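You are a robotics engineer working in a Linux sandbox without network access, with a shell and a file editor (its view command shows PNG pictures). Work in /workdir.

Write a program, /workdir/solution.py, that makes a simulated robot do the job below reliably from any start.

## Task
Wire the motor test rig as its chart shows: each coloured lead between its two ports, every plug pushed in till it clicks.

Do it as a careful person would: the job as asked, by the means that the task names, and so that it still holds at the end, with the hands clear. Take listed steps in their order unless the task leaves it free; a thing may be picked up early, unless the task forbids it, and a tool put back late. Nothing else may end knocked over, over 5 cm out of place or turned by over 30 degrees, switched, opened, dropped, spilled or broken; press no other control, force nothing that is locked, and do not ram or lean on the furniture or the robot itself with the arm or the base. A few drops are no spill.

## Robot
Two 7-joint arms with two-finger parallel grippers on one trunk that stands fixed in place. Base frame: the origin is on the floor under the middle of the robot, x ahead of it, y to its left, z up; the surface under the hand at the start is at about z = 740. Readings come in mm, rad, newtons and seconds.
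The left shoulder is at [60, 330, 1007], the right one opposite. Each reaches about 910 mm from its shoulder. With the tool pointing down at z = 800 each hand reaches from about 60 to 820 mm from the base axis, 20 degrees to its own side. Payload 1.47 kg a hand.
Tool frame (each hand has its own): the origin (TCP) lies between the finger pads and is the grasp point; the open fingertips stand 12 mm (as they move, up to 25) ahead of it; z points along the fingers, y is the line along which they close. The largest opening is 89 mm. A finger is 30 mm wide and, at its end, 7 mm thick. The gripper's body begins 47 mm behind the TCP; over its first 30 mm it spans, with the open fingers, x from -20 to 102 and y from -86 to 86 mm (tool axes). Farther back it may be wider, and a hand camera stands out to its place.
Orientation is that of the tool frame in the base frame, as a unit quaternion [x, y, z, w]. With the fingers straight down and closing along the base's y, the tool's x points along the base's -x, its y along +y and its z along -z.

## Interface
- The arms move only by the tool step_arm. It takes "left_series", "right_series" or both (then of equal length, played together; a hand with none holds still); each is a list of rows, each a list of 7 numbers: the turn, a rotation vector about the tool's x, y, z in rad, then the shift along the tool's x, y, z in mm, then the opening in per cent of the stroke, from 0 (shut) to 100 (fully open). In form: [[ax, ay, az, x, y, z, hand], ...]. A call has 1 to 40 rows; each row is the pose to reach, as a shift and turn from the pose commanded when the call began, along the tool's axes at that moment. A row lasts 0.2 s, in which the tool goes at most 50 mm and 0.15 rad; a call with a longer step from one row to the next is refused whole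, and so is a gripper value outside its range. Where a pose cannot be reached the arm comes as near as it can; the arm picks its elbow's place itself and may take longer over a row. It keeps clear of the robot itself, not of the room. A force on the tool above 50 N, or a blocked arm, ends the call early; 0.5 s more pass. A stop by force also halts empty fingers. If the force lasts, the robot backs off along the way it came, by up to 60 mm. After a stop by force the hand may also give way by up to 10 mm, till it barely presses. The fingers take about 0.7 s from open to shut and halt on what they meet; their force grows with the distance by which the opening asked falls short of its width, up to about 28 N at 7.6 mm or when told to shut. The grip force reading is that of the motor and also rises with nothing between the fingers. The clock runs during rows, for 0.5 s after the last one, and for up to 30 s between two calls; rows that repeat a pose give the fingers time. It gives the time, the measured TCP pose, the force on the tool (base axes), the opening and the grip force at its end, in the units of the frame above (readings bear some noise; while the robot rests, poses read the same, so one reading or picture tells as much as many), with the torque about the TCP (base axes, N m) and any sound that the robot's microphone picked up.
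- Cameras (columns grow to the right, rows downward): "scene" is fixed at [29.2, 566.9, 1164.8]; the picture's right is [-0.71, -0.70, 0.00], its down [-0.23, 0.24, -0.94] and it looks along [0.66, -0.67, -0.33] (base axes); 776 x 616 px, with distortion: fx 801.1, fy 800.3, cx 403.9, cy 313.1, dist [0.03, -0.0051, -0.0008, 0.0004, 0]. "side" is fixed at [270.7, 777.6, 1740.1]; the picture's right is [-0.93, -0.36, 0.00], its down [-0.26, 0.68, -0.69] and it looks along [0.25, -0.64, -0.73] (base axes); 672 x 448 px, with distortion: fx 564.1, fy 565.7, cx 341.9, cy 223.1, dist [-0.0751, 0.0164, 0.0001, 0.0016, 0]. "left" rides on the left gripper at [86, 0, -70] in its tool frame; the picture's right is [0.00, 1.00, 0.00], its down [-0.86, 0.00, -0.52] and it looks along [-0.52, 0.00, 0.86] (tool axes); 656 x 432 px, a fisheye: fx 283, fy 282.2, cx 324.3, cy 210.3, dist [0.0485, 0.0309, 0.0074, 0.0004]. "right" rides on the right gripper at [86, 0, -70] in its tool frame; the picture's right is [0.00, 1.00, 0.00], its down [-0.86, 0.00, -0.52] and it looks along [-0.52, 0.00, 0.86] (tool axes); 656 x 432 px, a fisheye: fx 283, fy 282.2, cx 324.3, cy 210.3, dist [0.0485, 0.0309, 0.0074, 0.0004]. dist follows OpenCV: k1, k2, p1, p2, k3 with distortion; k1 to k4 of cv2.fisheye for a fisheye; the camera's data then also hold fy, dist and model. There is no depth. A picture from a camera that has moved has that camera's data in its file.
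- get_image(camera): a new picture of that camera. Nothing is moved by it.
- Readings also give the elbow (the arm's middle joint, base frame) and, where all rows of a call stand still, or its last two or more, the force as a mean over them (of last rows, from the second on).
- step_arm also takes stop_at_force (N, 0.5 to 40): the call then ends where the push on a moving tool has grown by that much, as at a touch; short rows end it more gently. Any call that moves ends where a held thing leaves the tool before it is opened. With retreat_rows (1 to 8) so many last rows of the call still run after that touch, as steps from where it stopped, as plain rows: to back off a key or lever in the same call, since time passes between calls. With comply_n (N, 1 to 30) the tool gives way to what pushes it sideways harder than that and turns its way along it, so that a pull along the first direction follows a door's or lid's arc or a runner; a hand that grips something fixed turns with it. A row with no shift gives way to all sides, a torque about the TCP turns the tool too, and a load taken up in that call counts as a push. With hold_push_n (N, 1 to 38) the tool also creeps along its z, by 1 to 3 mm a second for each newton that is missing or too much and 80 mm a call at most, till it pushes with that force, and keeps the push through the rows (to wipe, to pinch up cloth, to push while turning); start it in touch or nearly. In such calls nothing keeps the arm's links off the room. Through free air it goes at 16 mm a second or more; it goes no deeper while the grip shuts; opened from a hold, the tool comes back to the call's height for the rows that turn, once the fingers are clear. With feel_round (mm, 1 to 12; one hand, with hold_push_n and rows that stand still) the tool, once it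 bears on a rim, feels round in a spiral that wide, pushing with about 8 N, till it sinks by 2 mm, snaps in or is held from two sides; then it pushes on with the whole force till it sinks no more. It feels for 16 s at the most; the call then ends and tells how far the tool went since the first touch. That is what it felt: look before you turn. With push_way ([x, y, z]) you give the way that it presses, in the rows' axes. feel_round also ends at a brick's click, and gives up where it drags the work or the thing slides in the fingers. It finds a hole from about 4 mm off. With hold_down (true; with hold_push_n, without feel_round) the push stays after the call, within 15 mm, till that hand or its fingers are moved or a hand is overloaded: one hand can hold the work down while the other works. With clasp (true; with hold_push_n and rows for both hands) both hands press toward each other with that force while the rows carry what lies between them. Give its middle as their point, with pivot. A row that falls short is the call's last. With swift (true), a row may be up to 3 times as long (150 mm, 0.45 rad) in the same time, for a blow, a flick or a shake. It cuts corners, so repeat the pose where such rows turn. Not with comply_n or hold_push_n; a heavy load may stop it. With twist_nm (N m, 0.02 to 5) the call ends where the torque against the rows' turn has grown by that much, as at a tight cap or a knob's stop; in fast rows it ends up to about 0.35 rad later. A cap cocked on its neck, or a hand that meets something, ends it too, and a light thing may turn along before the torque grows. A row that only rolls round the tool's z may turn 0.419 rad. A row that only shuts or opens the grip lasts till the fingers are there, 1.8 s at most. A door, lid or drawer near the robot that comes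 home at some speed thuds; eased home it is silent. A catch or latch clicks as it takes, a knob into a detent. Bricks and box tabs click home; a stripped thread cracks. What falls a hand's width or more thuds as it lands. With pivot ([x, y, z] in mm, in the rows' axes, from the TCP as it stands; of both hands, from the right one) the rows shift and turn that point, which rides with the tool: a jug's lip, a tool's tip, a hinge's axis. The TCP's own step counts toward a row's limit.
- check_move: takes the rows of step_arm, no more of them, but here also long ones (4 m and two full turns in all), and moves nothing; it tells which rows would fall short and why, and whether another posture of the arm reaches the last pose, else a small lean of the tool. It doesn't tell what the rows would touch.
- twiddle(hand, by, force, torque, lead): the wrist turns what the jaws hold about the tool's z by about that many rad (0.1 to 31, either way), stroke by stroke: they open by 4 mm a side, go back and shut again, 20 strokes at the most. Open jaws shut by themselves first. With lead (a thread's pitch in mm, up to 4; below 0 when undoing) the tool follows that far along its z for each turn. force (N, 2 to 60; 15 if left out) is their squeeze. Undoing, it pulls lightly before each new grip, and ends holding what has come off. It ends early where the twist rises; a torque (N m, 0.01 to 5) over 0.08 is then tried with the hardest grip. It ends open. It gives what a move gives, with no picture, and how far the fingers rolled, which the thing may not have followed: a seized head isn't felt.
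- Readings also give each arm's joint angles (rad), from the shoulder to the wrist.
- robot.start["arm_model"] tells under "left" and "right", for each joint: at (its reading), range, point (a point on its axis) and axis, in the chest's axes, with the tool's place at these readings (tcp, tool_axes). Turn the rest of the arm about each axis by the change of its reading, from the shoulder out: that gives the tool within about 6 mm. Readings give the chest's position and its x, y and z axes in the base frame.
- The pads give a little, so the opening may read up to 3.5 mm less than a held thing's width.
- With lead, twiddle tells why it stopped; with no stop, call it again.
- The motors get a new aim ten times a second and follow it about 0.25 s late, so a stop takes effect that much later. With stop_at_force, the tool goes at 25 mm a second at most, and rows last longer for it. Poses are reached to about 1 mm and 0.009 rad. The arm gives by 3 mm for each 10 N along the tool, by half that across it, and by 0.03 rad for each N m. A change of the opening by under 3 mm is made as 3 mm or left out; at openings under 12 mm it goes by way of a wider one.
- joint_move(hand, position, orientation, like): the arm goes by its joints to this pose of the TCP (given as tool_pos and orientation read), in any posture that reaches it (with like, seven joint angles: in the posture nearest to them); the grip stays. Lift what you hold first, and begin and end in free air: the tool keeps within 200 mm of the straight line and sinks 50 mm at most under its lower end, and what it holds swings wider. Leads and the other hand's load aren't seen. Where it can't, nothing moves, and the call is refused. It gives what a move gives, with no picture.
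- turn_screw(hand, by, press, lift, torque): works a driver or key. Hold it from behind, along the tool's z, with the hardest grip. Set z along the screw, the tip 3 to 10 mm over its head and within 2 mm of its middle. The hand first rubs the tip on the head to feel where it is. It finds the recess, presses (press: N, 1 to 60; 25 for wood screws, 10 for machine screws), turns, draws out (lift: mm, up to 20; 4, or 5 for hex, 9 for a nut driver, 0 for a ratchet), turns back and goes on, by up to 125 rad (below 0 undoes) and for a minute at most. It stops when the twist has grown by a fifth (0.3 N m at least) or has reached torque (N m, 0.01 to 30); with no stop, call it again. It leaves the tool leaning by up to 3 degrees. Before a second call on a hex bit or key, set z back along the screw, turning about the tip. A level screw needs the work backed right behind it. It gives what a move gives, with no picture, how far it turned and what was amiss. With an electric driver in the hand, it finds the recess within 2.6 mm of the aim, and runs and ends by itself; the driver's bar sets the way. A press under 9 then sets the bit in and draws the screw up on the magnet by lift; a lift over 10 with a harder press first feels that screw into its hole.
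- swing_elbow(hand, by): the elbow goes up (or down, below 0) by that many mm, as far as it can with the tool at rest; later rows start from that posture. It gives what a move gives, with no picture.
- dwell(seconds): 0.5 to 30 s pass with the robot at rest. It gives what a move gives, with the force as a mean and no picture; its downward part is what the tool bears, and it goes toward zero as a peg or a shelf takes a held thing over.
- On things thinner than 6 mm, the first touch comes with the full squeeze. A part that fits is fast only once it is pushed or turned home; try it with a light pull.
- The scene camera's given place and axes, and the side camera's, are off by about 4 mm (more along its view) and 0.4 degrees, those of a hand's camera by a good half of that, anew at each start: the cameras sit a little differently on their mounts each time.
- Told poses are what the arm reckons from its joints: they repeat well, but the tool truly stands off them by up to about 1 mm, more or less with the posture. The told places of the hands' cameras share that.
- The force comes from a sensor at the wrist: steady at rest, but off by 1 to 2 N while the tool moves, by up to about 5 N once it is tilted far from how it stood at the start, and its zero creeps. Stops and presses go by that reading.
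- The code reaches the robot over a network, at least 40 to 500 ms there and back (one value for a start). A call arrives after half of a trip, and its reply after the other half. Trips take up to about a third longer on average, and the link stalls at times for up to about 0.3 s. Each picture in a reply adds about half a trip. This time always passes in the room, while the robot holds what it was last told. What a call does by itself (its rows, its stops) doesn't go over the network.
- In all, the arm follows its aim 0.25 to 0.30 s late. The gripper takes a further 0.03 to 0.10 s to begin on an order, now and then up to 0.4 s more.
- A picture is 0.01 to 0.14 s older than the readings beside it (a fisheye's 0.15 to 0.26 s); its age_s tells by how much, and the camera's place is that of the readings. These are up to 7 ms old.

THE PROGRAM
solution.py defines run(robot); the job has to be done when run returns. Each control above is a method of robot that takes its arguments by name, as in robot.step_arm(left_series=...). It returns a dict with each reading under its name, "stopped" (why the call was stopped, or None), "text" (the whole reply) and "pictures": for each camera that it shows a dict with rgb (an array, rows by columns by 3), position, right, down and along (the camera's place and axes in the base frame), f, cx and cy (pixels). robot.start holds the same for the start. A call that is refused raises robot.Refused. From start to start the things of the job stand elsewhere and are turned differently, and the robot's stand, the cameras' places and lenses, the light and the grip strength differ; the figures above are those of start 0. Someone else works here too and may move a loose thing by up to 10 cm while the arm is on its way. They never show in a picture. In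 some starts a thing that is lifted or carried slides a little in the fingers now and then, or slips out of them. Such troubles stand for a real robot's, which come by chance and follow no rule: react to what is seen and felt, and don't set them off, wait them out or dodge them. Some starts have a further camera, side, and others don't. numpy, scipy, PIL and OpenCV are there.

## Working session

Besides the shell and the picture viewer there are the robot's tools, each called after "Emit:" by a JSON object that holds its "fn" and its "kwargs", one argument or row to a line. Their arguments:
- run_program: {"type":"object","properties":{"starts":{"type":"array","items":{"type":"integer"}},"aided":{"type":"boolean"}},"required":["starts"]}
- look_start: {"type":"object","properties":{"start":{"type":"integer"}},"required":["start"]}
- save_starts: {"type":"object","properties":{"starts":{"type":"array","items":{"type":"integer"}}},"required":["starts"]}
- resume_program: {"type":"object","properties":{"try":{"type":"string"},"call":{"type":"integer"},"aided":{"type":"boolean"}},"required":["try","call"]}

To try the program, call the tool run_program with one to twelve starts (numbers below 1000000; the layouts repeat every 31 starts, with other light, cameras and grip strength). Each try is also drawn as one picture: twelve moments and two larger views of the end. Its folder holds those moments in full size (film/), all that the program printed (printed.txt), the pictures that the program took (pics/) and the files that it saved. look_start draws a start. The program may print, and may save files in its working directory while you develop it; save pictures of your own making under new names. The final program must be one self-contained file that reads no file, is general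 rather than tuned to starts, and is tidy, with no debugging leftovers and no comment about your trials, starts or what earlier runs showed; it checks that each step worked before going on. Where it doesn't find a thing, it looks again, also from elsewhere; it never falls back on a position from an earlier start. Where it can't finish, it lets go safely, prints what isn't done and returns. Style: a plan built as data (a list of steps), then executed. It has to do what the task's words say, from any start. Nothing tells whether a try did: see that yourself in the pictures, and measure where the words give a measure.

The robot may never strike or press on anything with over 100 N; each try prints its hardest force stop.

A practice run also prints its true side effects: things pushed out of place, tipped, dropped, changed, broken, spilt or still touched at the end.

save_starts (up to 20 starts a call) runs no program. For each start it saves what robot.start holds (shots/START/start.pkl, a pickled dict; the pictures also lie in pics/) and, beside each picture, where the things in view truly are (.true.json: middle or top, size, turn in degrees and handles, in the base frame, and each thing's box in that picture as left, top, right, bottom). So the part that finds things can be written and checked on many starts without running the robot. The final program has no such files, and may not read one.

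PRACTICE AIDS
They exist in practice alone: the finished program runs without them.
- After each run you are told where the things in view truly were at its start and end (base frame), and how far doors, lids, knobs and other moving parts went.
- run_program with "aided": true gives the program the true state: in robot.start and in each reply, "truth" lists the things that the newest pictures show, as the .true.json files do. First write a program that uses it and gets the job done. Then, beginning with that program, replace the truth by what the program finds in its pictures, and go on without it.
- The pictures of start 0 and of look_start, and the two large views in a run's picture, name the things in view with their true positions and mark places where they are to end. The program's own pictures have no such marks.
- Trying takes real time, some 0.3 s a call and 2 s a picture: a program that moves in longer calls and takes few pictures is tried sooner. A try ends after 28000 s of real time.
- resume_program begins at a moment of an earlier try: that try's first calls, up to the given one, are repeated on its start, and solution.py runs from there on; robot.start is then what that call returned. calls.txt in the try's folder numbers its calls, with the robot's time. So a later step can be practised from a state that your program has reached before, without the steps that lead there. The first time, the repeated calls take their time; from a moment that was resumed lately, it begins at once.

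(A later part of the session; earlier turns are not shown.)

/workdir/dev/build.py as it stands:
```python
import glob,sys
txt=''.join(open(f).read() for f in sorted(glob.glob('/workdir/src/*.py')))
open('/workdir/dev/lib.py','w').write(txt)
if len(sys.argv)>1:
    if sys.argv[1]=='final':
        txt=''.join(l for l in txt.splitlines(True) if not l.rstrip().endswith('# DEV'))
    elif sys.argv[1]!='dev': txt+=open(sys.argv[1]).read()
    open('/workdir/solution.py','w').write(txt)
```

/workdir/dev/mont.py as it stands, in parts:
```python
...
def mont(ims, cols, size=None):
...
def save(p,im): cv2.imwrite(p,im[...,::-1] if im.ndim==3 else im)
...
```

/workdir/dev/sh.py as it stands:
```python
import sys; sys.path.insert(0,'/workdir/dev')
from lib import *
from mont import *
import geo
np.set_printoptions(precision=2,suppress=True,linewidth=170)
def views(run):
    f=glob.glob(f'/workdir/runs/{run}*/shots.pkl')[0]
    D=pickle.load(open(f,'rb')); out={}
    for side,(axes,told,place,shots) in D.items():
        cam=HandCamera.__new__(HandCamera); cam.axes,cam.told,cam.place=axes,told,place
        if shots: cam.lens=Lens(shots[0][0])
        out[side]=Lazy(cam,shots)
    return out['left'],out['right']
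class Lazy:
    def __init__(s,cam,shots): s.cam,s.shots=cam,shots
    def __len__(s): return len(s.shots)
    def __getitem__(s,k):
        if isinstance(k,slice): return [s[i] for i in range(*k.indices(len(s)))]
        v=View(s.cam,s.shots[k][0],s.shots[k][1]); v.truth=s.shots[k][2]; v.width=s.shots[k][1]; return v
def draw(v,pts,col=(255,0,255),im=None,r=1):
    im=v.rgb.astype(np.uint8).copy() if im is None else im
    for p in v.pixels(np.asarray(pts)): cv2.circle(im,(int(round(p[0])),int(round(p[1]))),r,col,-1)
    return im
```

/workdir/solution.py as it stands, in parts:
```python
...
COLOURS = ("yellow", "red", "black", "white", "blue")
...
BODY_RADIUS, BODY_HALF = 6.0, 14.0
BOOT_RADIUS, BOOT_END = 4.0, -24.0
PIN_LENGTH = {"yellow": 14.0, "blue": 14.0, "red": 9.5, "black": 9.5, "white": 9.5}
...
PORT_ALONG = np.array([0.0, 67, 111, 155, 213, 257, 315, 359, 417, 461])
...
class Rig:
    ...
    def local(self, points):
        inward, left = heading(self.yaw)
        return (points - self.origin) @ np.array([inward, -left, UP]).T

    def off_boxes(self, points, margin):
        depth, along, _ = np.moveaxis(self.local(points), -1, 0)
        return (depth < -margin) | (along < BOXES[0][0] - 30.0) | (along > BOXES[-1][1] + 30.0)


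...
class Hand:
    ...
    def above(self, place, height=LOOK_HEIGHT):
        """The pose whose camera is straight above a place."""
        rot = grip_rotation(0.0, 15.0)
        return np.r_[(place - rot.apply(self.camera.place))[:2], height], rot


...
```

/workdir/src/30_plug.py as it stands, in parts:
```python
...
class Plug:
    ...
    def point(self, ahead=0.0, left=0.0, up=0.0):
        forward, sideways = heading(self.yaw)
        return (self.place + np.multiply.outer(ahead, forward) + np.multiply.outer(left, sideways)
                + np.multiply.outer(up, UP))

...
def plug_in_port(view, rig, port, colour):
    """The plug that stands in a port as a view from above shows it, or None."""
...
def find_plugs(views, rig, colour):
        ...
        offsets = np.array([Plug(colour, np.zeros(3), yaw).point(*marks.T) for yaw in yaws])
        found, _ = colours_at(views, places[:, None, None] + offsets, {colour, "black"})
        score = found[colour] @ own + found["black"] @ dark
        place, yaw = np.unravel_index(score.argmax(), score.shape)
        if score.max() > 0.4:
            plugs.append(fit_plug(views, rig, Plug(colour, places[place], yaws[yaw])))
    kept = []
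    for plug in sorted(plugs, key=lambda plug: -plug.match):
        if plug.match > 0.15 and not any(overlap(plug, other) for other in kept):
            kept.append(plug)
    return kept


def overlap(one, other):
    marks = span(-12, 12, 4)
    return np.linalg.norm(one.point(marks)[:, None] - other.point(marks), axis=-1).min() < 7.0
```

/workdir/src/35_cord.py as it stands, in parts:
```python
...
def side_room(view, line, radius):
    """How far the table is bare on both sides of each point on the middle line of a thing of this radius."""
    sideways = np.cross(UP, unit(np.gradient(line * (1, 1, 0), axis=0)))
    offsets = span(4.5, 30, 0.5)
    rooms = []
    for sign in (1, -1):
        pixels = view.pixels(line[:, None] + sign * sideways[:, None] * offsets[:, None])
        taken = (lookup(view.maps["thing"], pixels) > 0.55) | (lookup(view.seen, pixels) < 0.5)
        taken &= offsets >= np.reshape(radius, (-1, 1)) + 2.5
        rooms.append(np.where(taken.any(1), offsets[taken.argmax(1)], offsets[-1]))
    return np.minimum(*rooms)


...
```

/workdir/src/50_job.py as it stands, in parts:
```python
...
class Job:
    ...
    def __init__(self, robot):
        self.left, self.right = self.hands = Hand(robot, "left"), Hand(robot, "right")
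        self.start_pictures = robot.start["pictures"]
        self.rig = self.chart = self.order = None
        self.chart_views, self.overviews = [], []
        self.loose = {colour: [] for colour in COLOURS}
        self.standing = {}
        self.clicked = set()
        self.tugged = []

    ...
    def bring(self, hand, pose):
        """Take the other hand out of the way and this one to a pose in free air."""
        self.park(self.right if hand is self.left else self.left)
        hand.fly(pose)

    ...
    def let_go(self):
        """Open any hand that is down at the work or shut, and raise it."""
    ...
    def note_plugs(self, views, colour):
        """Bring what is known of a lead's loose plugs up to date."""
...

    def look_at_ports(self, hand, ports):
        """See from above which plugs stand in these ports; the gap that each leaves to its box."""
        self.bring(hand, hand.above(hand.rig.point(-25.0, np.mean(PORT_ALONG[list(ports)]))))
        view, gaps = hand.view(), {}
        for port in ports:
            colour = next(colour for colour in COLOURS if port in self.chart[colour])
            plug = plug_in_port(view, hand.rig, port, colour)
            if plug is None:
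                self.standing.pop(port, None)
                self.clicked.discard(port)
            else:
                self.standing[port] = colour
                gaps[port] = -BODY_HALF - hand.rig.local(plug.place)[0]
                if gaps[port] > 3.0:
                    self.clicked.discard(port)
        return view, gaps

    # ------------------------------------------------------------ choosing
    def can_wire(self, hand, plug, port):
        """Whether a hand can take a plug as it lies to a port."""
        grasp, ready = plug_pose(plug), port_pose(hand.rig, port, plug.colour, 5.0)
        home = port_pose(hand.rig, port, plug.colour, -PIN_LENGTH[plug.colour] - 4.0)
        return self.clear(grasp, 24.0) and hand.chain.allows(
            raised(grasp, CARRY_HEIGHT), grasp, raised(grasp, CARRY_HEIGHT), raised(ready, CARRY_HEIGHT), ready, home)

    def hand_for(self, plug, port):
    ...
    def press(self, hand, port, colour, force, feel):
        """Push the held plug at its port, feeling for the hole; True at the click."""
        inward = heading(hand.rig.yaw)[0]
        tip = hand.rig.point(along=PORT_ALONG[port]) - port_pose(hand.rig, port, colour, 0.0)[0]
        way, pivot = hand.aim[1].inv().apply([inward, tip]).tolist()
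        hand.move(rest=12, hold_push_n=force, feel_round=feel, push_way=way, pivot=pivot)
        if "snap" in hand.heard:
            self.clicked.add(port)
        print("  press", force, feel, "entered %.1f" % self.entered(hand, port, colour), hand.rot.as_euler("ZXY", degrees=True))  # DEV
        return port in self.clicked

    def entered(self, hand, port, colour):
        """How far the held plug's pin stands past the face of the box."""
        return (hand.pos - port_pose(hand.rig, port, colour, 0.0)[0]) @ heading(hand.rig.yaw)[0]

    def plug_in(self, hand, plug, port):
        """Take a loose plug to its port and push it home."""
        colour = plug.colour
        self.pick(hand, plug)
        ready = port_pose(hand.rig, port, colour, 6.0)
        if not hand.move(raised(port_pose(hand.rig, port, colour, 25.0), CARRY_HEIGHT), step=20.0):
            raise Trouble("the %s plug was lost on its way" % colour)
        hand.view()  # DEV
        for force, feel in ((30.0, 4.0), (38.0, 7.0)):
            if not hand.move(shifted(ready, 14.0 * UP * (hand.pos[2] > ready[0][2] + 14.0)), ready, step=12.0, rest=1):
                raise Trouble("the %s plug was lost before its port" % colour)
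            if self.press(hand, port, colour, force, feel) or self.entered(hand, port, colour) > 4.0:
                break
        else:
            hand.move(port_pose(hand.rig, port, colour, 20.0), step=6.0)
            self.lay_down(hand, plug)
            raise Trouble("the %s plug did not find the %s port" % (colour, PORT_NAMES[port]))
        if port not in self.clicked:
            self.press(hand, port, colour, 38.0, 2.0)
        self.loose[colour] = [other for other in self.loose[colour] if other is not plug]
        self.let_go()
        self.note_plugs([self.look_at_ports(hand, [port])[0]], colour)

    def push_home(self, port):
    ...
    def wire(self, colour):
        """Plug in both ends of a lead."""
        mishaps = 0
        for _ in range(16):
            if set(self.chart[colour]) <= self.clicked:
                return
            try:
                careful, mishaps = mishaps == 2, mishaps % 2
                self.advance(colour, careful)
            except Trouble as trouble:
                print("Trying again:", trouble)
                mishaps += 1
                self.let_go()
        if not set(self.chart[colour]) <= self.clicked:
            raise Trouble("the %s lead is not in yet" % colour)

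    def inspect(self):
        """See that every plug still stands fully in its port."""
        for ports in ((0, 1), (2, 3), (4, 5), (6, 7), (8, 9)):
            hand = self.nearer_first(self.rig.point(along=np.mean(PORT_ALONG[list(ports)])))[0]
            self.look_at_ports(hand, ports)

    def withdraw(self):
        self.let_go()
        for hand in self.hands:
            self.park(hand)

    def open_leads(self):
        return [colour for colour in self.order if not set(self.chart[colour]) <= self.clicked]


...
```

```bash
cd /workdir; python - <<'E'
s=open('src/35_cord.py').read()
s=s.replace("taken &= offsets >= np.reshape(radius, (-1, 1)) + 2.5","taken &= offsets >= np.reshape(radius, (-1, 1)) + 4.0")
open('src/35_cord.py','w').write(s)
s=open('src/30_plug.py').read()
s=s.replace("        if plug.match > 0.15 and not any(overlap(plug, other) for other in kept):",
"        possible = rig.off_boxes(plug.point(np.array([BOOT_END, BODY_HALF + PIN_LENGTH[colour]])), -4.0).all()\n        if plug.match > 0.15 and possible and not any(overlap(plug, other) for other in kept):")
open('src/30_plug.py','w').write(s)
s=open('src/50_job.py').read()
s=s.replace("        self.clicked = set()\n","        self.clicked = {}\n")
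a=s.index("    def look_at_ports("); b=s.index("    # ------------------------------------------------------------ choosing")
s=s[:a]+'''    def look_at_ports(self, hand, ports):
        """See from above which plugs stand in these ports; the gap that each leaves to its box."""
        self.bring(hand, hand.above(hand.rig.point(-25.0, np.mean(PORT_ALONG[list(ports)]))))
        view, gaps = hand.view(), {}
        for port in ports:
            colour = next(colour for colour in COLOURS if port in self.chart[colour])
            plug = plug_in_port(view, hand.rig, port, colour)
            if plug is None:
                self.standing.pop(port, None)
                self.clicked.pop(port, None)
            else:
                self.standing[port] = colour
                gaps[port] = -BODY_HALF - hand.rig.local(plug.place)[0]
        return view, gaps

'''+s[b:]
s=s.replace('''        if "snap" in hand.heard:
            self.clicked.add(port)
''','')
s=s.replace("        return port in self.clicked\n",'        return "snap" in hand.heard\n')
s=s.replace('''            if self.press(hand, port, colour, force, feel) or self.entered(hand, port, colour) > 4.0:
                break''','''            click = self.press(hand, port, colour, force, feel)
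            if click or self.entered(hand, port, colour) > 5.0:
                break''')
s=s.replace('''        if port not in self.clicked:
            self.press(hand, port, colour, 38.0, 2.0)
        self.loose[colour] = [other for other in self.loose[colour] if other is not plug]
        self.let_go()
        self.note_plugs([self.look_at_ports(hand, [port])[0]], colour)
''','''        click = click or self.press(hand, port, colour, 38.0, 2.0)
        self.loose[colour] = [other for other in self.loose[colour] if other is not plug]
        self.let_go()
        view, gaps = self.look_at_ports(hand, [port])
        if click and port in gaps:
            self.clicked[port] = hand, gaps[port]
        self.note_plugs([view], colour)
''')
s=s.replace('''        self.press(hand, port, colour, 38.0, 2.0)
        self.let_go()
        if firm and self.look_at_ports(hand, [port])[1].get(port, np.inf) < 1.5:
            self.clicked.add(port)
''','''        click = self.press(hand, port, colour, 38.0, 2.0)
        self.let_go()
        gap = self.look_at_ports(hand, [port])[1].get(port)
        usual = np.median([other for by, other in self.clicked.values() if by is hand] or [0.0])
        if gap is not None and (click or firm and gap < usual + 1.0):
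            self.clicked[port] = hand, gap
''')
s=s.replace("set(self.chart[colour]) <= self.clicked","self.is_wired(colour)")
a=s.index("    def inspect("); b=s.index("    def withdraw(")
s=s[:a]+'''    def inspect(self):
        """See that every plug that has clicked still stands as deep in its port."""
        for hand in self.hands:
            waiting = sorted(port for port, (by, _) in self.clicked.items() if by is hand)
            while waiting:
                ports = [port for port in waiting if PORT_ALONG[port] < PORT_ALONG[waiting[0]] + 105.0]
                waiting = waiting[len(ports):]
                for port, gap in self.look_at_ports(hand, ports)[1].items():
                    if gap > self.clicked[port][1] + 2.0:
                        del self.clicked[port]

'''+s[b:]
s=s.replace('''    def open_leads(self):''','''    def is_wired(self, colour):
        return all(port in self.clicked for port in self.chart[colour])

    def open_leads(self):''')
open('src/50_job.py','w').write(s)
E
python dev/build.py dev; python -m pyflakes solution.py 2>&1 | head
```

```text
python3.13: No module named pyflakes
```

Emit:
{"fn": "run_program", "kwargs": {
  "starts": [0,2,11],
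  "aided": true
}}

```text
start 0: the program ran to its end; ended at 528 s after 279 calls; force stops 0; side effects: none; picture: runs/008_start0/film.png
truly, at the start (base frame, mm): yellow lead middle [496.0, 105.0, 743.0]; yellow plug middle [606.0, 124.0, 746.0], turned -95.0 degrees; yellow plug middle [601.0, 68.0, 746.0], turned -95.0 degrees; red lead middle [489.0, 210.0, 743.0]; red plug middle [597.0, 229.0, 746.0], turned -95.0 degrees; red plug middle [592.0, 173.0, 746.0], turned -95.0 degrees; black lead middle [440.0, -67.0, 744.0]; black plug middle [547.0, -41.0, 746.0], turned -90.0 degrees; black plug middle [545.0, -97.0, 746.0], turned -91.0 degrees; blue lead middle [444.0, -202.0, 743.0]; blue plug middle [539.0, -143.0, 746.0], turned -73.0 degrees; blue plug middle [555.0, -196.0, 746.0], turned -73.0 degrees; white lead middle [537.0, -42.0, 743.0]; white plug middle [641.0, -7.0, 746.0], turned -86.0 degrees; white plug middle [645.0, -63.0, 746.0], turned -86.0 degrees; saddle middle [512.0, 415.0, 769.0], turned -90.0 degrees
truly, at the end (base frame, mm): yellow lead middle [615.0, 118.0, 766.0]; yellow plug middle [693.0, 205.0, 778.0], turned -89.0 degrees; yellow plug middle [693.0, 138.0, 778.0], turned -90.0 degrees; red lead middle [594.0, 69.0, 763.0]; red plug middle [691.0, 95.0, 778.0], turned -90.0 degrees; red plug middle [691.0, -8.0, 778.0], turned -90.0 degrees; black lead middle [598.0, -52.0, 769.0]; black plug middle [690.0, 51.0, 778.0], turned -87.0 degrees; black plug middle [690.0, -111.0, 778.0], turned -89.0 degrees; blue lead middle [595.0, -166.0, 769.0]; blue plug middle [693.0, -155.0, 778.0], turned -90.0 degrees; blue plug middle [693.0, -212.0, 778.0], turned -90.0 degrees; white lead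 middle [597.0, -152.0, 780.0]; white plug middle [691.0, -52.0, 778.0], turned -90.0 degrees; white plug middle [691.0, -256.0, 778.0], turned -91.0 degrees; saddle middle [512.0, 415.0, 769.0], turned -90.0 degrees
.8 -0.3 -0.1] q[ 0.  -0.5] gap130  the force on the tool changed by as much as was asked; the commanded pose now lies on the 
    t490 r [623.1 -63.9 767.2] y48 w12.3 F[-0.6 -0.2 -0.1] q[ 0.  -0.5] gap130  
    t494 r [617.  -69.4 837.8] y48 w12.3 F[-0.8 -0.5 -1. ] q[ 0.  -0.5] gap117  
    t496 r [645.9 -52.4 838. ] y0 w12.3 F[-0.4 -0.7 -0.6] q[-0.2  0.4] gap163  
    t499 r [664.7 -52.3 799.3] y0 w12.3 F[-0.7 -0.4 -0.6] q[-0.2  0.4] gap170  
    t504 r [685.2 -52.4 798.6] y0 w12.3 F[-2.2 -0.3  0. ] q[-0.2  0.4] gap170  it sank and bears again, or is held from two sides; the commanded pose is now the measure {'the right tool went since the first touch': [7.7, -0.1, -1.2], 'heard': 'snap'}
  press 30.0 4.0 entered 13.8 [-179.8    0.2 -171.9]
    t506 r [685.2 -52.4 798.6] y0 w20.0 F[-0.8 -0.3 -0.7] q[-0.2  0.4] gap170  
    t507 r [685.2 -52.2 849.2] y0 w20.0 F[-0.7 -0.5 -0.5] q[-0.2  0.4] gap163  
    t509 r [643.5 -52.3 857.2] y0 w88.8 F[-0.6 -0.2 -0.7] q[-0.2  0.4] gap158  
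    t510 r [609.9 -53.5 850.1] y-0 w88.8 F[-0.5 -0.2 -0.2] q[-0.   0.7] gap131  
  port 5 white plug at (691, -54, 778), yaw 1 m0.74 gap -3.0 side 0.8
  see [] unseen 0
== inspect []
    t513 r [ 499.8 -298.4  950.8] y0 w88.8 F[-0.4 -0.6 -0.8] q[-0.   0.1] gap35  
    t515 l [613.4 171.3 849.6] y-0 w88.8 F[ 0.1 -0.4 -0.2] q[0.  0.4] gap999  
  port 0 yellow plug at (690, 204, 778), yaw 1 m0.74 gap 0.8 side 1.1
  port 1 yellow plug at (690, 138, 778), yaw 0 m0.75 gap 0.7 side 0.8
    t518 l [613.3  45.7 850.2] y-0 w88.8 F[ 0.2 -0.4 -0.2] q[0.  0.7] gap999  
  port 2 red plug at (690, 95, 778), yaw 0 m0.73 gap 0.6 side -0.2
  port 3 black plug at (691, 50, 778), yaw 3 m0.61 gap -1.1 side 0.0
  port 4 red plug at (690, -8, 778), yaw -0 m0.78 gap 0.2 side 0.8
    t521 l [500.3 330.4 949.8] y0 w88.8 F[ 0.2 -0.5 -0.4] q[-0.  0.] gap999  
    t523 r [ 609.7 -105.5  849.3] y-0 w88.8 F[-0.8  0.2 -0.6] q[0.  0.6] gap107  
  port 5 white plug at (691, -53, 778), yaw 1 m0.64 gap -3.0 side 0.6
  port 6 black plug at (692, -113, 778), yaw 1 m0.61 gap -4.1 side 2.6
  port 7 blue plug at (691, -156, 778), yaw 1 m0.69 gap -2.5 side 1.6
    t525 r [ 609.6 -234.8  849.8] y0 w88.8 F[-0.4 -0.5 -0.2] q[-0.   0.3] gap61  
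  port 8 blue plug at (691, -214, 778), yaw 1 m0.68 gap -2.9 side 1.0
  port 9 white plug at (691, -257, 778), yaw 1 m0.73 gap -2.9 side 0.6
== withdraw []
    t528 r [ 499.8 -298.3  950.3] y-0 w88.8 F[-0.4 -0.4 -0.5] q[-0.   0.1] gap34  
All five leads are plugged in as the chart shows.

start 2: the program ran to its end; ended at 508 s after 312 calls; force stops 0; side effects: none; picture: runs/008_start2/film.png
truly, at the start (base frame, mm): yellow lead middle [517.0, 104.0, 743.0]; yellow plug middle [628.0, 99.0, 746.0], turned -107.0 degrees; yellow plug middle [612.0, 46.0, 746.0], turned -107.0 degrees; red lead middle [528.0, 222.0, 743.0]; red plug middle [635.0, 248.0, 746.0], turned -91.0 degrees; red plug middle [633.0, 192.0, 746.0], turned -91.0 degrees; black lead middle [452.0, -123.0, 744.0]; black plug middle [550.0, -74.0, 746.0], turned -80.0 degrees; black plug middle [563.0, -139.0, 746.0], turned -82.0 degrees; blue lead middle [468.0, -230.0, 743.0]; blue plug middle [578.0, -212.0, 746.0], turned -95.0 degrees; blue plug middle [573.0, -267.0, 746.0], turned -95.0 degrees; white lead middle [535.0, -70.0, 743.0]; white plug middle [638.0, -30.0, 746.0], turned -83.0 degrees; white plug middle [642.0, -87.0, 746.0], turned -82.0 degrees
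truly, at the end (base frame, mm): yellow lead middle [587.0, 171.0, 759.0]; yellow plug middle [693.0, 205.0, 778.0], turned -90.0 degrees; yellow plug middle [693.0, 138.0, 778.0], turned -90.0 degrees; red lead middle [633.0, 9.0, 761.0]; red plug middle [691.0, 95.0, 778.0], turned -89.0 degrees; red plug middle [690.0, -8.0, 778.0], turned -90.0 degrees; black lead middle [594.0, -36.0, 758.0]; black plug middle [691.0, 52.0, 778.0], turned -89.0 degrees; black plug middle [691.0, -111.0, 778.0], turned -91.0 degrees; blue lead middle [587.0, -181.0, 759.0]; blue plug middle [693.0, -155.0, 778.0], turned -90.0 degrees; blue plug middle [693.0, -212.0, 778.0], turned -90.0 degrees; white lead middle [599.0, -158.0, 764.0]; white plug middle [691.0, -52.0, 778.0], turned -90.0 degrees; white plug middle [691.0, -256.0, 778.0], turned -90.0 degrees; saddle middle [512.0, 415.0, 769.0], turned -90.0 degrees
0.3  0. ] q[-0.   1.9] gap999  
    t476 l [589.7  97.  767.7] y72 w24.1 F[-0.6 -0.2  0.3] q[-0.   1.9] gap999  the force on the tool changed by as much as was asked; the commanded pose now lies on the 
    t477 l [589.7  97.  767.7] y72 w12.3 F[-0.2 -0.2  0.1] q[-0.   1.9] gap999  
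    t480 l [587.1  88.9 837.7] y72 w12.3 F[ 0.   0.2 -0.6] q[-0.   1.9] gap999  
    t483 l [647.2  -7.7 837.1] y-0 w12.3 F[-0.4  0.1 -0.4] q[0.2 0.7] gap999  
    t485 l [665.8  -7.8 799.7] y-0 w12.3 F[-0.7  0.2 -0.2] q[0.2 0.7] gap999  
    t490 l [686.7  -8.  800.3] y-0 w12.3 F[-2.   0.6  0.5] q[0.2 0.7] gap999  it sank and bears again, or is held from two sides; the commanded pose is now the measure {'the left tool went since the first touch': [5.6, -0.1, 0.9], 'heard': 'snap'}
  press 30.0 4.0 entered 14.6 [ 179.8   -0.2 -172.3]
    t491 l [686.9  -8.  799. ] y-0 w19.9 F[-2.5 -0.1 -1.5] q[0.2 0.7] gap999  
    t492 l [687.   -7.5 849.4] y-0 w19.9 F[-0.6  0.  -0.5] q[0.2 0.6] gap999  
    t493 l [642.4  -7.6 857.3] y-0 w88.8 F[ 0.  -0.1 -0.2] q[0.2 0.7] gap999  
    t494 l [614.9  -8.  850.4] y-0 w88.8 F[-0.1 -0.3 -0.2] q[-0.   0.7] gap999  
  port 4 red plug at (691, -5, 778), yaw -0 m0.72 gap -2.4 side -2.8
  see [] unseen 0
== inspect []
    t497 l [616.2 170.3 850.7] y-0 w88.8 F[-0.3  0.  -0.3] q[-0.   0.4] gap999  
  port 0 yellow plug at (692, 208, 778), yaw -0 m0.69 gap -2.3 side -2.8
  port 1 yellow plug at (692, 141, 778), yaw 0 m0.72 gap -2.2 side -2.9
    t499 l [615.7  46.9 850. ] y-0 w88.8 F[-0.4 -0.2 -0.1] q[0.  0.7] gap999  
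  port 2 red plug at (692, 97, 778), yaw 0 m0.68 gap -2.4 side -3.4
  port 3 black plug at (694, 54, 778), yaw 1 m0.56 gap -4.4 side -4.6
  port 4 red plug at (691, -5, 778), yaw -0 m0.74 gap -1.8 side -3.2
    t502 l [500.  330.2 950.1] y0 w88.8 F[-0.3 -0.1 -0.4] q[0. 0.] gap999  
    t504 r [ 615.  -107.6  848.5] y0 w88.8 F[-0.4  0.   0.4] q[0.  0.6] gap106  
  port 5 white plug at (691, -49, 778), yaw -1 m0.67 gap -2.6 side -4.6
  port 6 black plug at (693, -108, 778), yaw -1 m0.54 gap -4.3 side -3.4
  port 7 blue plug at (691, -152, 778), yaw 1 m0.72 gap -2.2 side -3.7
    t506 r [ 614.7 -235.8  849.4] y-0 w88.8 F[-0.5  0.   0.9] q[0.  0.3] gap60  
  port 8 blue plug at (691, -209, 778), yaw -0 m0.71 gap -2.0 side -4.5
  port 9 white plug at (691, -253, 778), yaw 1 m0.79 gap -2.0 side -4.4
== withdraw []
    t508 r [ 499.9 -296.7  949.3] y0 w88.8 F[-0.3  0.1  0.6] q[-0.   0.1] gap33  
All five leads are plugged in as the chart shows.

start 11: the program ran to its end; ended at 397 s after 233 calls; force stops 0; side effects: none; picture: runs/008_start11/film.png
truly, at the start (base frame, mm): yellow lead middle [498.0, 12.0, 744.0]; yellow plug middle [610.0, 12.0, 746.0], turned -100.0 degrees; yellow plug middle [596.0, -44.0, 746.0], turned -107.0 degrees; red lead middle [549.0, 68.0, 743.0]; red plug middle [635.0, 139.0, 746.0], turned -64.0 degrees; red plug middle [655.0, 86.0, 746.0], turned -65.0 degrees; black lead middle [476.0, -214.0, 743.0]; black plug middle [585.0, -231.0, 746.0], turned -113.0 degrees; black plug middle [562.0, -282.0, 746.0], turned -113.0 degrees; blue lead middle [488.0, -377.0, 743.0]; blue plug middle [595.0, -347.0, 746.0], turned -89.0 degrees; blue plug middle [596.0, -403.0, 746.0], turned -89.0 degrees; white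 lead middle [533.0, -76.0, 743.0]; white plug middle [641.0, -94.0, 746.0], turned -114.0 degrees; white plug middle [619.0, -145.0, 746.0], turned -114.0 degrees; saddle middle [512.0, 315.0, 769.0], turned -90.0 degrees
truly, at the end (base frame, mm): yellow lead middle [606.0, 26.0, 764.0]; yellow plug middle [693.0, 105.0, 778.0], turned -90.0 degrees; yellow plug middle [693.0, 38.0, 778.0], turned -90.0 degrees; red lead middle [597.0, -25.0, 763.0]; red plug middle [691.0, -5.0, 778.0], turned -91.0 degrees; red plug middle [691.0, -108.0, 778.0], turned -90.0 degrees; black lead middle [593.0, -131.0, 759.0]; black plug middle [691.0, -48.0, 778.0], turned -90.0 degrees; black plug middle [691.0, -211.0, 778.0], turned -90.0 degrees; blue lead middle [587.0, -280.0, 759.0]; blue plug middle [693.0, -255.0, 778.0], turned -90.0 degrees; blue plug middle [693.0, -312.0, 778.0], turned -90.0 degrees; white lead middle [598.0, -252.0, 765.0]; white plug middle [691.0, -152.0, 778.0], turned -90.0 degrees; white plug middle [691.0, -356.0, 778.0], turned -90.0 degrees; tailstock middle [499.0, 400.0, 772.0], turned -90.0 degrees
[-0.4  0.1  0.2] q[-0.   1.3] gap999  the force on the tool changed by as much as was asked; the commanded pose now lies on the 
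    t361 l [630.9 137.3 768. ] y42 w12.5 F[-0.4 -0.2  0.1] q[-0.   1.3] gap999  
    t364 l [625.1 131.6 838.5] y42 w12.5 F[-0.3  0.1 -0.5] q[-0.   1.2] gap999  
    t366 l [648.3  -5.1 838.2] y0 w12.5 F[-0.4  0.2 -0.1] q[0.2 0.7] gap999  
    t368 l [667.1  -5.7 800.1] y0 w12.5 F[-0.1  0.2 -0.2] q[0.2 0.7] gap999  
    t374 l [687.6  -4.1 801.6] y-0 w12.5 F[-1.5  0.6  0.6] q[0.2 0.6] gap999  it sank and bears again, or is held from two sides; the commanded pose is now the measure {'the left tool went since the first touch': [12.1, 0.5, 2.1], 'heard': 'snap'}
  press 30.0 4.0 entered 14.9 [ 179.7   -0.  -172.8]
    t375 l [687.6  -4.1 800.6] y-0 w20.0 F[-2.8  0.3  0.1] q[0.2 0.6] gap999  
    t377 l [687.8  -4.1 850.1] y-0 w20.0 F[-0.6 -0.2  0. ] q[0.2 0.6] gap999  
    t378 l [642.   -3.6 856.5] y-0 w88.8 F[-0.6  0.2 -0.4] q[0.2 0.7] gap999  
    t380 l [612.4  -3.4 850.4] y-0 w88.8 F[-0.3  0.3 -0.1] q[0.  0.7] gap999  
  port 2 red plug at (689, -3, 778), yaw 0 m0.75 gap 0.2 side -2.3
  see [] unseen 0
== inspect []
    t382 l [611.3  74.4 849.8] y-0 w88.8 F[-0.3  0.1 -0.3] q[-0.   0.6] gap999  
  port 0 yellow plug at (690, 107, 778), yaw 1 m0.70 gap -0.3 side -1.1
  port 1 yellow plug at (690, 40, 778), yaw 3 m0.70 gap -0.3 side -1.3
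    t384 l [612.1  -3.3 849.8] y0 w88.8 F[-0.1  0.4 -0.5] q[0.  0.7] gap999  
  port 2 red plug at (689, -4, 778), yaw 0 m0.73 gap 0.4 side -2.0
    t387 l [500.7 328.9 950.3] y-0 w88.8 F[-0.4  0.1 -0.2] q[-0.  0.] gap999  
    t389 r [ 610.3 -102.6  850.5] y0 w88.8 F[ 0.2  0.  -0.8] q[0.  0.6] gap203  
  port 3 black plug at (692, -50, 778), yaw -0 m0.62 gap -4.1 side 0.9
  port 4 red plug at (690, -109, 778), yaw 0 m0.75 gap -1.4 side 1.8
  port 5 white plug at (691, -153, 778), yaw 1 m0.80 gap -1.7 side 1.8
    t392 r [ 610.8 -256.2  850.5] y0 w88.8 F[ 0.1  0.1 -0.5] q[-0.   0.2] gap151  
  port 6 black plug at (693, -212, 778), yaw -1 m0.60 gap -3.8 side 3.3
  port 7 blue plug at (690, -256, 778), yaw 0 m0.74 gap -0.9 side 2.6
  port 8 blue plug at (690, -313, 778), yaw 1 m0.74 gap -0.8 side 1.4
    t394 r [ 611.1 -353.   849.6] y0 w88.8 F[ 0.2  0.  -0.1] q[-0.  -0.1] gap125  
  port 9 white plug at (691, -357, 778), yaw 1 m0.79 gap -0.7 side 2.0
== withdraw []
    t397 r [ 500.  -359.4  949.6] y0 w88.8 F[ 0.2  0.4 -0.6] q[-0.  -0.1] gap119  
All five leads are plugged in as the chart shows.
```

```bash
cd /workdir; for s in 0 2 11; do echo "## $s"; grep -v "^    t\|^  ink\|^  port\|^  see\|^  harm\|^  chart" runs/008_start$s/printed.txt | sed 's/ plug at//; s/\[.*\]$//' | cut -c1-130 | awk '/press/{printf " P%s", $5; next} {printf "\n%s", $0}'; echo; done
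```

```text
## 0

== find_rig 
== survey 
  holes [0.8 0.8 0.7 0.4 0.7 0.7 0.7 0.5 0.4 0.2] Rig(origin=array([704.8, 205.3, 777.8]), yaw=np.float64(-0.12794767777835414))
== survey 
  holes [0.1 0.1 0.5 0.3 0.5 0.4 0.6 0.3 0.7 0.8] Rig(origin=array([702.8, 204.2, 776.8]), yaw=np.float64(-0.07466418573342556))
== study 
('yellow', 'black', 'blue', 'white', 'red')
== wire 
  next yellow (603, 123, 746), yaw -4 m0.72 port 0 left able True P16.5
  next yellow (601, 69, 746), yaw -38 m0.72 port 1 left able True P18.7
== wire 
  next black (547, -42, 746), yaw -1 m0.61 port 3 left able True P14.3
  next black (555, -98, 746), yaw -63 m0.79 port 6 right able True
  tug index 11 room 28 move [150.   0.   0.] gap 27 to black (488, 36, 746), yaw -63 m0.00
  next black (463, 28, 746), yaw -90 m0.79 port 6 right able True P14.8
== wire 
  next blue (553, -198, 746), yaw 17 m0.69 port 8 right able True P20.6
  next blue (541, -135, 746), yaw 51 m0.72 port 7 right able True P17.8
== wire 
  next white (645, -64, 746), yaw 5 m0.75 port 9 right able True P15.8
  next white (686, 10, 746), yaw 53 m0.70 port 5 right able False
Trying again: there is no way to draw the white (686, 10, 746), yaw 53 m0.70 free
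  next white (686, 10, 746), yaw 52 m0.69 port 5 right able False
Trying again: there is no way to draw the white (686, 10, 746), yaw 52 m0.69 free
  next white (686, 10, 746), yaw 52 m0.68 port 5 right able False
Trying again: there is no way to draw the white (686, 10, 746), yaw 52 m0.68 free
  next white (686, 10, 746), yaw 53 m0.69 port 5 right able False
Trying again: there is no way to draw the white (686, 10, 746), yaw 53 m0.69 free
  next white (686, 10, 746), yaw 52 m0.69 port 5 right able False
Trying again: there is no way to draw the white (686, 10, 746), yaw 52 m0.69 free
  next white (686, 10, 746), yaw 52 m0.69 port 5 right able False
Trying again: there is no way to draw the white (686, 10, 746), yaw 52 m0.69 free
  next white (686, 10, 746), yaw 53 m0.69 port 5 right able False
Trying again: there is no way to draw the white (686, 10, 746), yaw 53 m0.69 free
  next white (686, 10, 746), yaw 52 m0.69 port 5 right able False
Trying again: there is no way to draw the white (686, 10, 746), yaw 52 m0.69 free
  next white (686, 10, 746), yaw 52 m0.68 port 5 right able False
Trying again: there is no way to draw the white (686, 10, 746), yaw 52 m0.68 free
  next white (686, 10, 746), yaw 53 m0.69 port 5 right able False
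Trying again: there is no way to draw the white (686, 10, 746), yaw 53 m0.69 free
  next white (686, 10, 746), yaw 52 m0.69 port 5 right able False
Trying again: there is no way to draw the white (686, 10, 746), yaw 52 m0.69 free
  next white (686, 10, 746), yaw 53 m0.69 port 5 right able False
Trying again: there is no way to draw the white (686, 10, 746), yaw 53 m0.69 free
  next white (686, 10, 746), yaw 53 m0.69 port 5 right able False
Trying again: there is no way to draw the white (686, 10, 746), yaw 53 m0.69 free
  next white (686, 10, 746), yaw 52 m0.69 port 5 right able False
Trying again: there is no way to draw the white (686, 10, 746), yaw 52 m0.69 free
  next white (686, 10, 746), yaw 52 m0.69 port 5 right able False
Trying again: there is no way to draw the white (686, 10, 746), yaw 52 m0.69 free
wire white: the white lead is not in yet
== wire 
  next red (592, 173, 746), yaw -4 m0.77 port 4 left able True P14.1
  next red (599, 230, 746), yaw 39 m0.75 port 2 left able True P10.4
== inspect 
== wire 
  next white (685, 10, 746), yaw 53 m0.68 port 5 right able False
  tug index 15 room 30 move [90.  0.  0.] gap 30 to white (625, -56, 746), yaw 53 m0.00
  next white (628, -58, 746), yaw 48 m0.74 port 5 right able True P13.8
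== inspect 
== withdraw 
All five leads are plugged in as the chart shows.
## 2

== find_rig 
== survey 
  holes [0.7 0.7 0.8 0.3 0.7 0.7 0.7 0.3 0.3 0.2] Rig(origin=array([704.1, 204.9, 777.1]), yaw=np.float64(-0.2652519581953263))
== survey 
  holes [-0.   0.   0.7  0.5  0.7  0.8  0.7  0.6  0.8  0.8] Rig(origin=array([700.8, 203.5, 776.6]), yaw=np.float64(0.284601632866
== study 
('yellow', 'black', 'blue', 'white', 'red')
== wire 
  next yellow (628, 102, 746), yaw -17 m0.72 port 0 left able True P16.0
  next yellow (612, 50, 746), yaw -38 m0.70 port 1 left able True P17.3
== wire 
  next black (552, -71, 746), yaw 10 m0.54 port 3 left able True P14.0
  next black (573, -130, 746), yaw -60 m0.82 port 6 right able True P10.9
== wire 
  next blue (576, -208, 746), yaw -4 m0.73 port 7 right able True P18.0
  next blue (574, -266, 746), yaw -41 m0.73 port 8 right able True P17.9
== wire 
  next white (639, -27, 746), yaw 8 m0.75 port 5 right able True P13.5
  next white (643, -86, 746), yaw 12 m0.71 port 9 right able False
  tug index 16 room 18 move [ 80. -40.   0.] gap 26 to white (558, -113, 746), yaw 12 m0.00
  next white (562, -132, 746), yaw -2 m0.73 port 9 right able True
  tug index 6 room 16 move [ 0. 20.  0.] gap 31 to white (565, -113, 746), yaw -2 m0.00
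  next white (566, -116, 746), yaw -5 m0.74 port 9 right able True P11.9
== wire 
  next red (637, 251, 746), yaw -2 m0.73 port 2 left able True
  next red (636, 251, 746), yaw -1 m0.75 port 2 left able True P8.0 P13.2
  next red (634, 180, 746), yaw -9 m0.75 port 4 left able True
Trying again: the fingers met something beside the red (634, 180, 746), yaw -9 m0.75
  next red (622, 201, 746), yaw 71 m0.50 port 4 left able True
  tug index 4 room 30 move [  0.  20. -80.] gap 28 to red (624, 173, 746), yaw -9 m0.00
  next red (613, 208, 746), yaw 60 m0.39 port 4 left able True
  next red (613, 208, 746), yaw 60 m0.44 port 4 left able True
  tug index 6 room 22 move [ 20.  10. -40.] gap 24 to red (612, 174, 746), yaw 20 m0.00
  next red (599, 190, 746), yaw 66 m0.67 port 4 left able True
  tug index 4 room 26 move [ 10.  20. -40.] gap 22 to red (592, 174, 746), yaw 26 m0.00
  next red (579, 188, 746), yaw 77 m0.60 port 4 left able True
  tug index 4 room 15 move [-10.  20. -80.] gap 26 to red (587, 169, 746), yaw -3 m0.00
  next red (584, 192, 746), yaw 59 m0.57 port 4 left able True
  tug index 18 room 24 move [110. -10.   0.] gap 29 to red (622, 88, 746), yaw 59 m0.00
  next red (592, 104, 746), yaw 72 m0.74 port 4 left able True P14.6
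== inspect 
== withdraw 
All five leads are plugged in as the chart shows.
## 11

== find_rig 
== survey 
  holes [0.6 0.5 0.7 0.2 0.5 0.5 0.6 0.2 0.2 0.2] Rig(origin=array([703.3, 105.5, 778.9]), yaw=np.float64(0.19263102579727526))
== survey 
  holes [0.1 0.3 0.8 0.3 0.6 0.7 0.7 0.5 0.8 0.8] Rig(origin=array([701.5, 105.9, 777.6]), yaw=np.float64(0.28932813855472417))
== study 
('yellow', 'black', 'blue', 'white', 'red')
== wire 
  next yellow (607, 14, 746), yaw -9 m0.68 port 0 left able True P19.9
  next yellow (597, -40, 746), yaw -50 m0.68 port 1 left able True P19.7
== wire 
  next black (585, -233, 746), yaw -24 m0.81 port 3 right able True P15.5
  next black (566, -282, 746), yaw -70 m0.81 port 6 right able True P14.2
== wire 
  next blue (593, -348, 746), yaw 1 m0.74 port 7 right able True P18.4
  next blue (598, -404, 746), yaw -44 m0.73 port 8 right able True P17.1
== wire 
  next white (618, -146, 746), yaw -24 m0.77 port 9 right able True P13.5
  next white (678, -89, 746), yaw 51 m0.73 port 5 right able False
  tug index 12 room 30 move [40. 10.  0.] gap 40 to white (645, -113, 746), yaw 51 m0.00
  next white (647, -114, 746), yaw 49 m0.74 port 5 right able True P12.1
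== wire 
  next red (655, 85, 746), yaw 25 m0.75 port 4 right able True P14.5
  next red (637, 142, 746), yaw 42 m0.74 port 2 left able True P14.9
== inspect 
== withdraw 
All five leads are plugged in as the chart shows.
```

```bash
cd /workdir; python - <<'E'
import sys; sys.path.insert(0,'dev')
from mont import *
ims=[]
for s in (0,2,11):
    f=sorted(glob.glob(f'runs/008_start{s}/film/*.png'))
    im=cv2.imread(f[-1])[...,::-1]
    print(im.shape)
    ims.append(im[im.shape[0]//4:])
save('view/s.png',mont(ims,3,(520,310)))
E
```

```text
(400, 640, 3)
(400, 640, 3)
(400, 640, 3)
```

View /workdir/view/s.png

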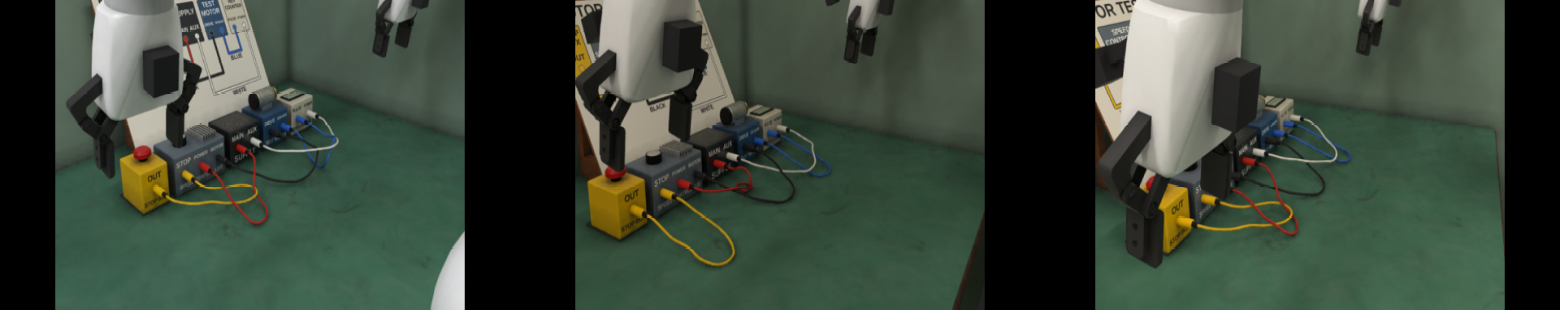

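```bash
cd /workdir; cat > dev/v.py <<'E'
# v.py RUN side k1 k2 ... : crops of shots with the truth of a colour
from sh import *
run=sys.argv[1]; L,R=views(run); ims=[]
col=sys.argv[2]
for a in sys.argv[3:]:
    S=L if a[0]=='l' else R
    k=int(a[1:]); pic_,w,T=S.shots[k]
    im=pic_['rgb'][20:380,108:548].copy()
    cv2.putText(im,a,(5,20),0,0.6,(255,255,0),1); ims.append(im)
    if isinstance(T,dict): T=T['things']
    print(a,w,[(t['centre'],t['yaw']+90,t['tilt']) for t in T or [] if t['name']==col+' plug'])
save('/workdir/view/s.png',mont(ims,3))
E
cd dev; python - <<'E'
from sh import *
L,R=views('008_start2'); print(len(L),len(R),[ (i,round(s[1])) for i,s in enumerate(L.shots)])
L,R=views('008_start0'); print(len(L),len(R),[ (i,round(s[1])) for i,s in enumerate(R.shots)])
E
python v.py 008_start2 red l19 l21 l22 l23 l24 l26 l27 l29 l30
```

```text
35 29 [(0, 89), (1, 89), (2, 89), (3, 89), (4, 89), (5, 89), (6, 12), (7, 12), (8, 89), (9, 89), (10, 12), (11, 12), (12, 89), (13, 89), (14, 12), (15, 12), (16, 89), (17, 89), (18, 89), (19, 12), (20, 12), (21, 89), (22, 89), (23, 88), (24, 89), (25, 89), (26, 88), (27, 89), (28, 89), (29, 89), (30, 12), (31, 12), (32, 89), (33, 89), (34, 89)]
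29 46 [(0, 89), (1, 89), (2, 89), (3, 89), (4, 89), (5, 89), (6, 89), (7, 12), (8, 12), (9, 89), (10, 89), (11, 12), (12, 12), (13, 89), (14, 89), (15, 12), (16, 12), (17, 89), (18, 89), (19, 12), (20, 12), (21, 89), (22, 89), (23, 89), (24, 89), (25, 89), (26, 89), (27, 89), (28, 89), (29, 89), (30, 89), (31, 89), (32, 89), (33, 89), (34, 89), (35, 89), (36, 89), (37, 89), (38, 89), (39, 89), (40, 89), (41, 12), (42, 12), (43, 89), (44, 89), (45, 89)]
l19 12.3 [([635.0, 252.0, 746.0], 0.0, 90), ([633.0, 192.0, 746.0], -1.0, 90)]
l21 88.8 [([691.0, 96.0, 778.0], -1.0, 90), ([632.0, 178.0, 746.0], 170.0, 90)]
l22 88.8 [([691.0, 96.0, 778.0], -1.0, 90), ([632.0, 178.0, 746.0], 170.0, 90)]
l23 88.5 [([691.0, 96.0, 778.0], -1.0, 90), ([621.0, 198.0, 746.0], 71.0, 90)]
l24 88.8 [([691.0, 96.0, 778.0], -1.0, 90), ([611.0, 205.0, 746.0], 59.0, 90)]
l26 88.5 [([691.0, 96.0, 778.0], -1.0, 91), ([597.0, 188.0, 746.0], 66.0, 90)]
l27 88.8 [([691.0, 96.0, 778.0], -1.0, 91), ([578.0, 186.0, 746.0], 77.0, 90)]
l29 88.8 [([691.0, 95.0, 778.0], 1.0, 91), ([591.0, 101.0, 746.0], 72.0, 90)]
l30 12.3 [([691.0, 95.0, 778.0], 1.0, 91), ([591.0, 101.0, 746.0], 72.0, 90)]
```

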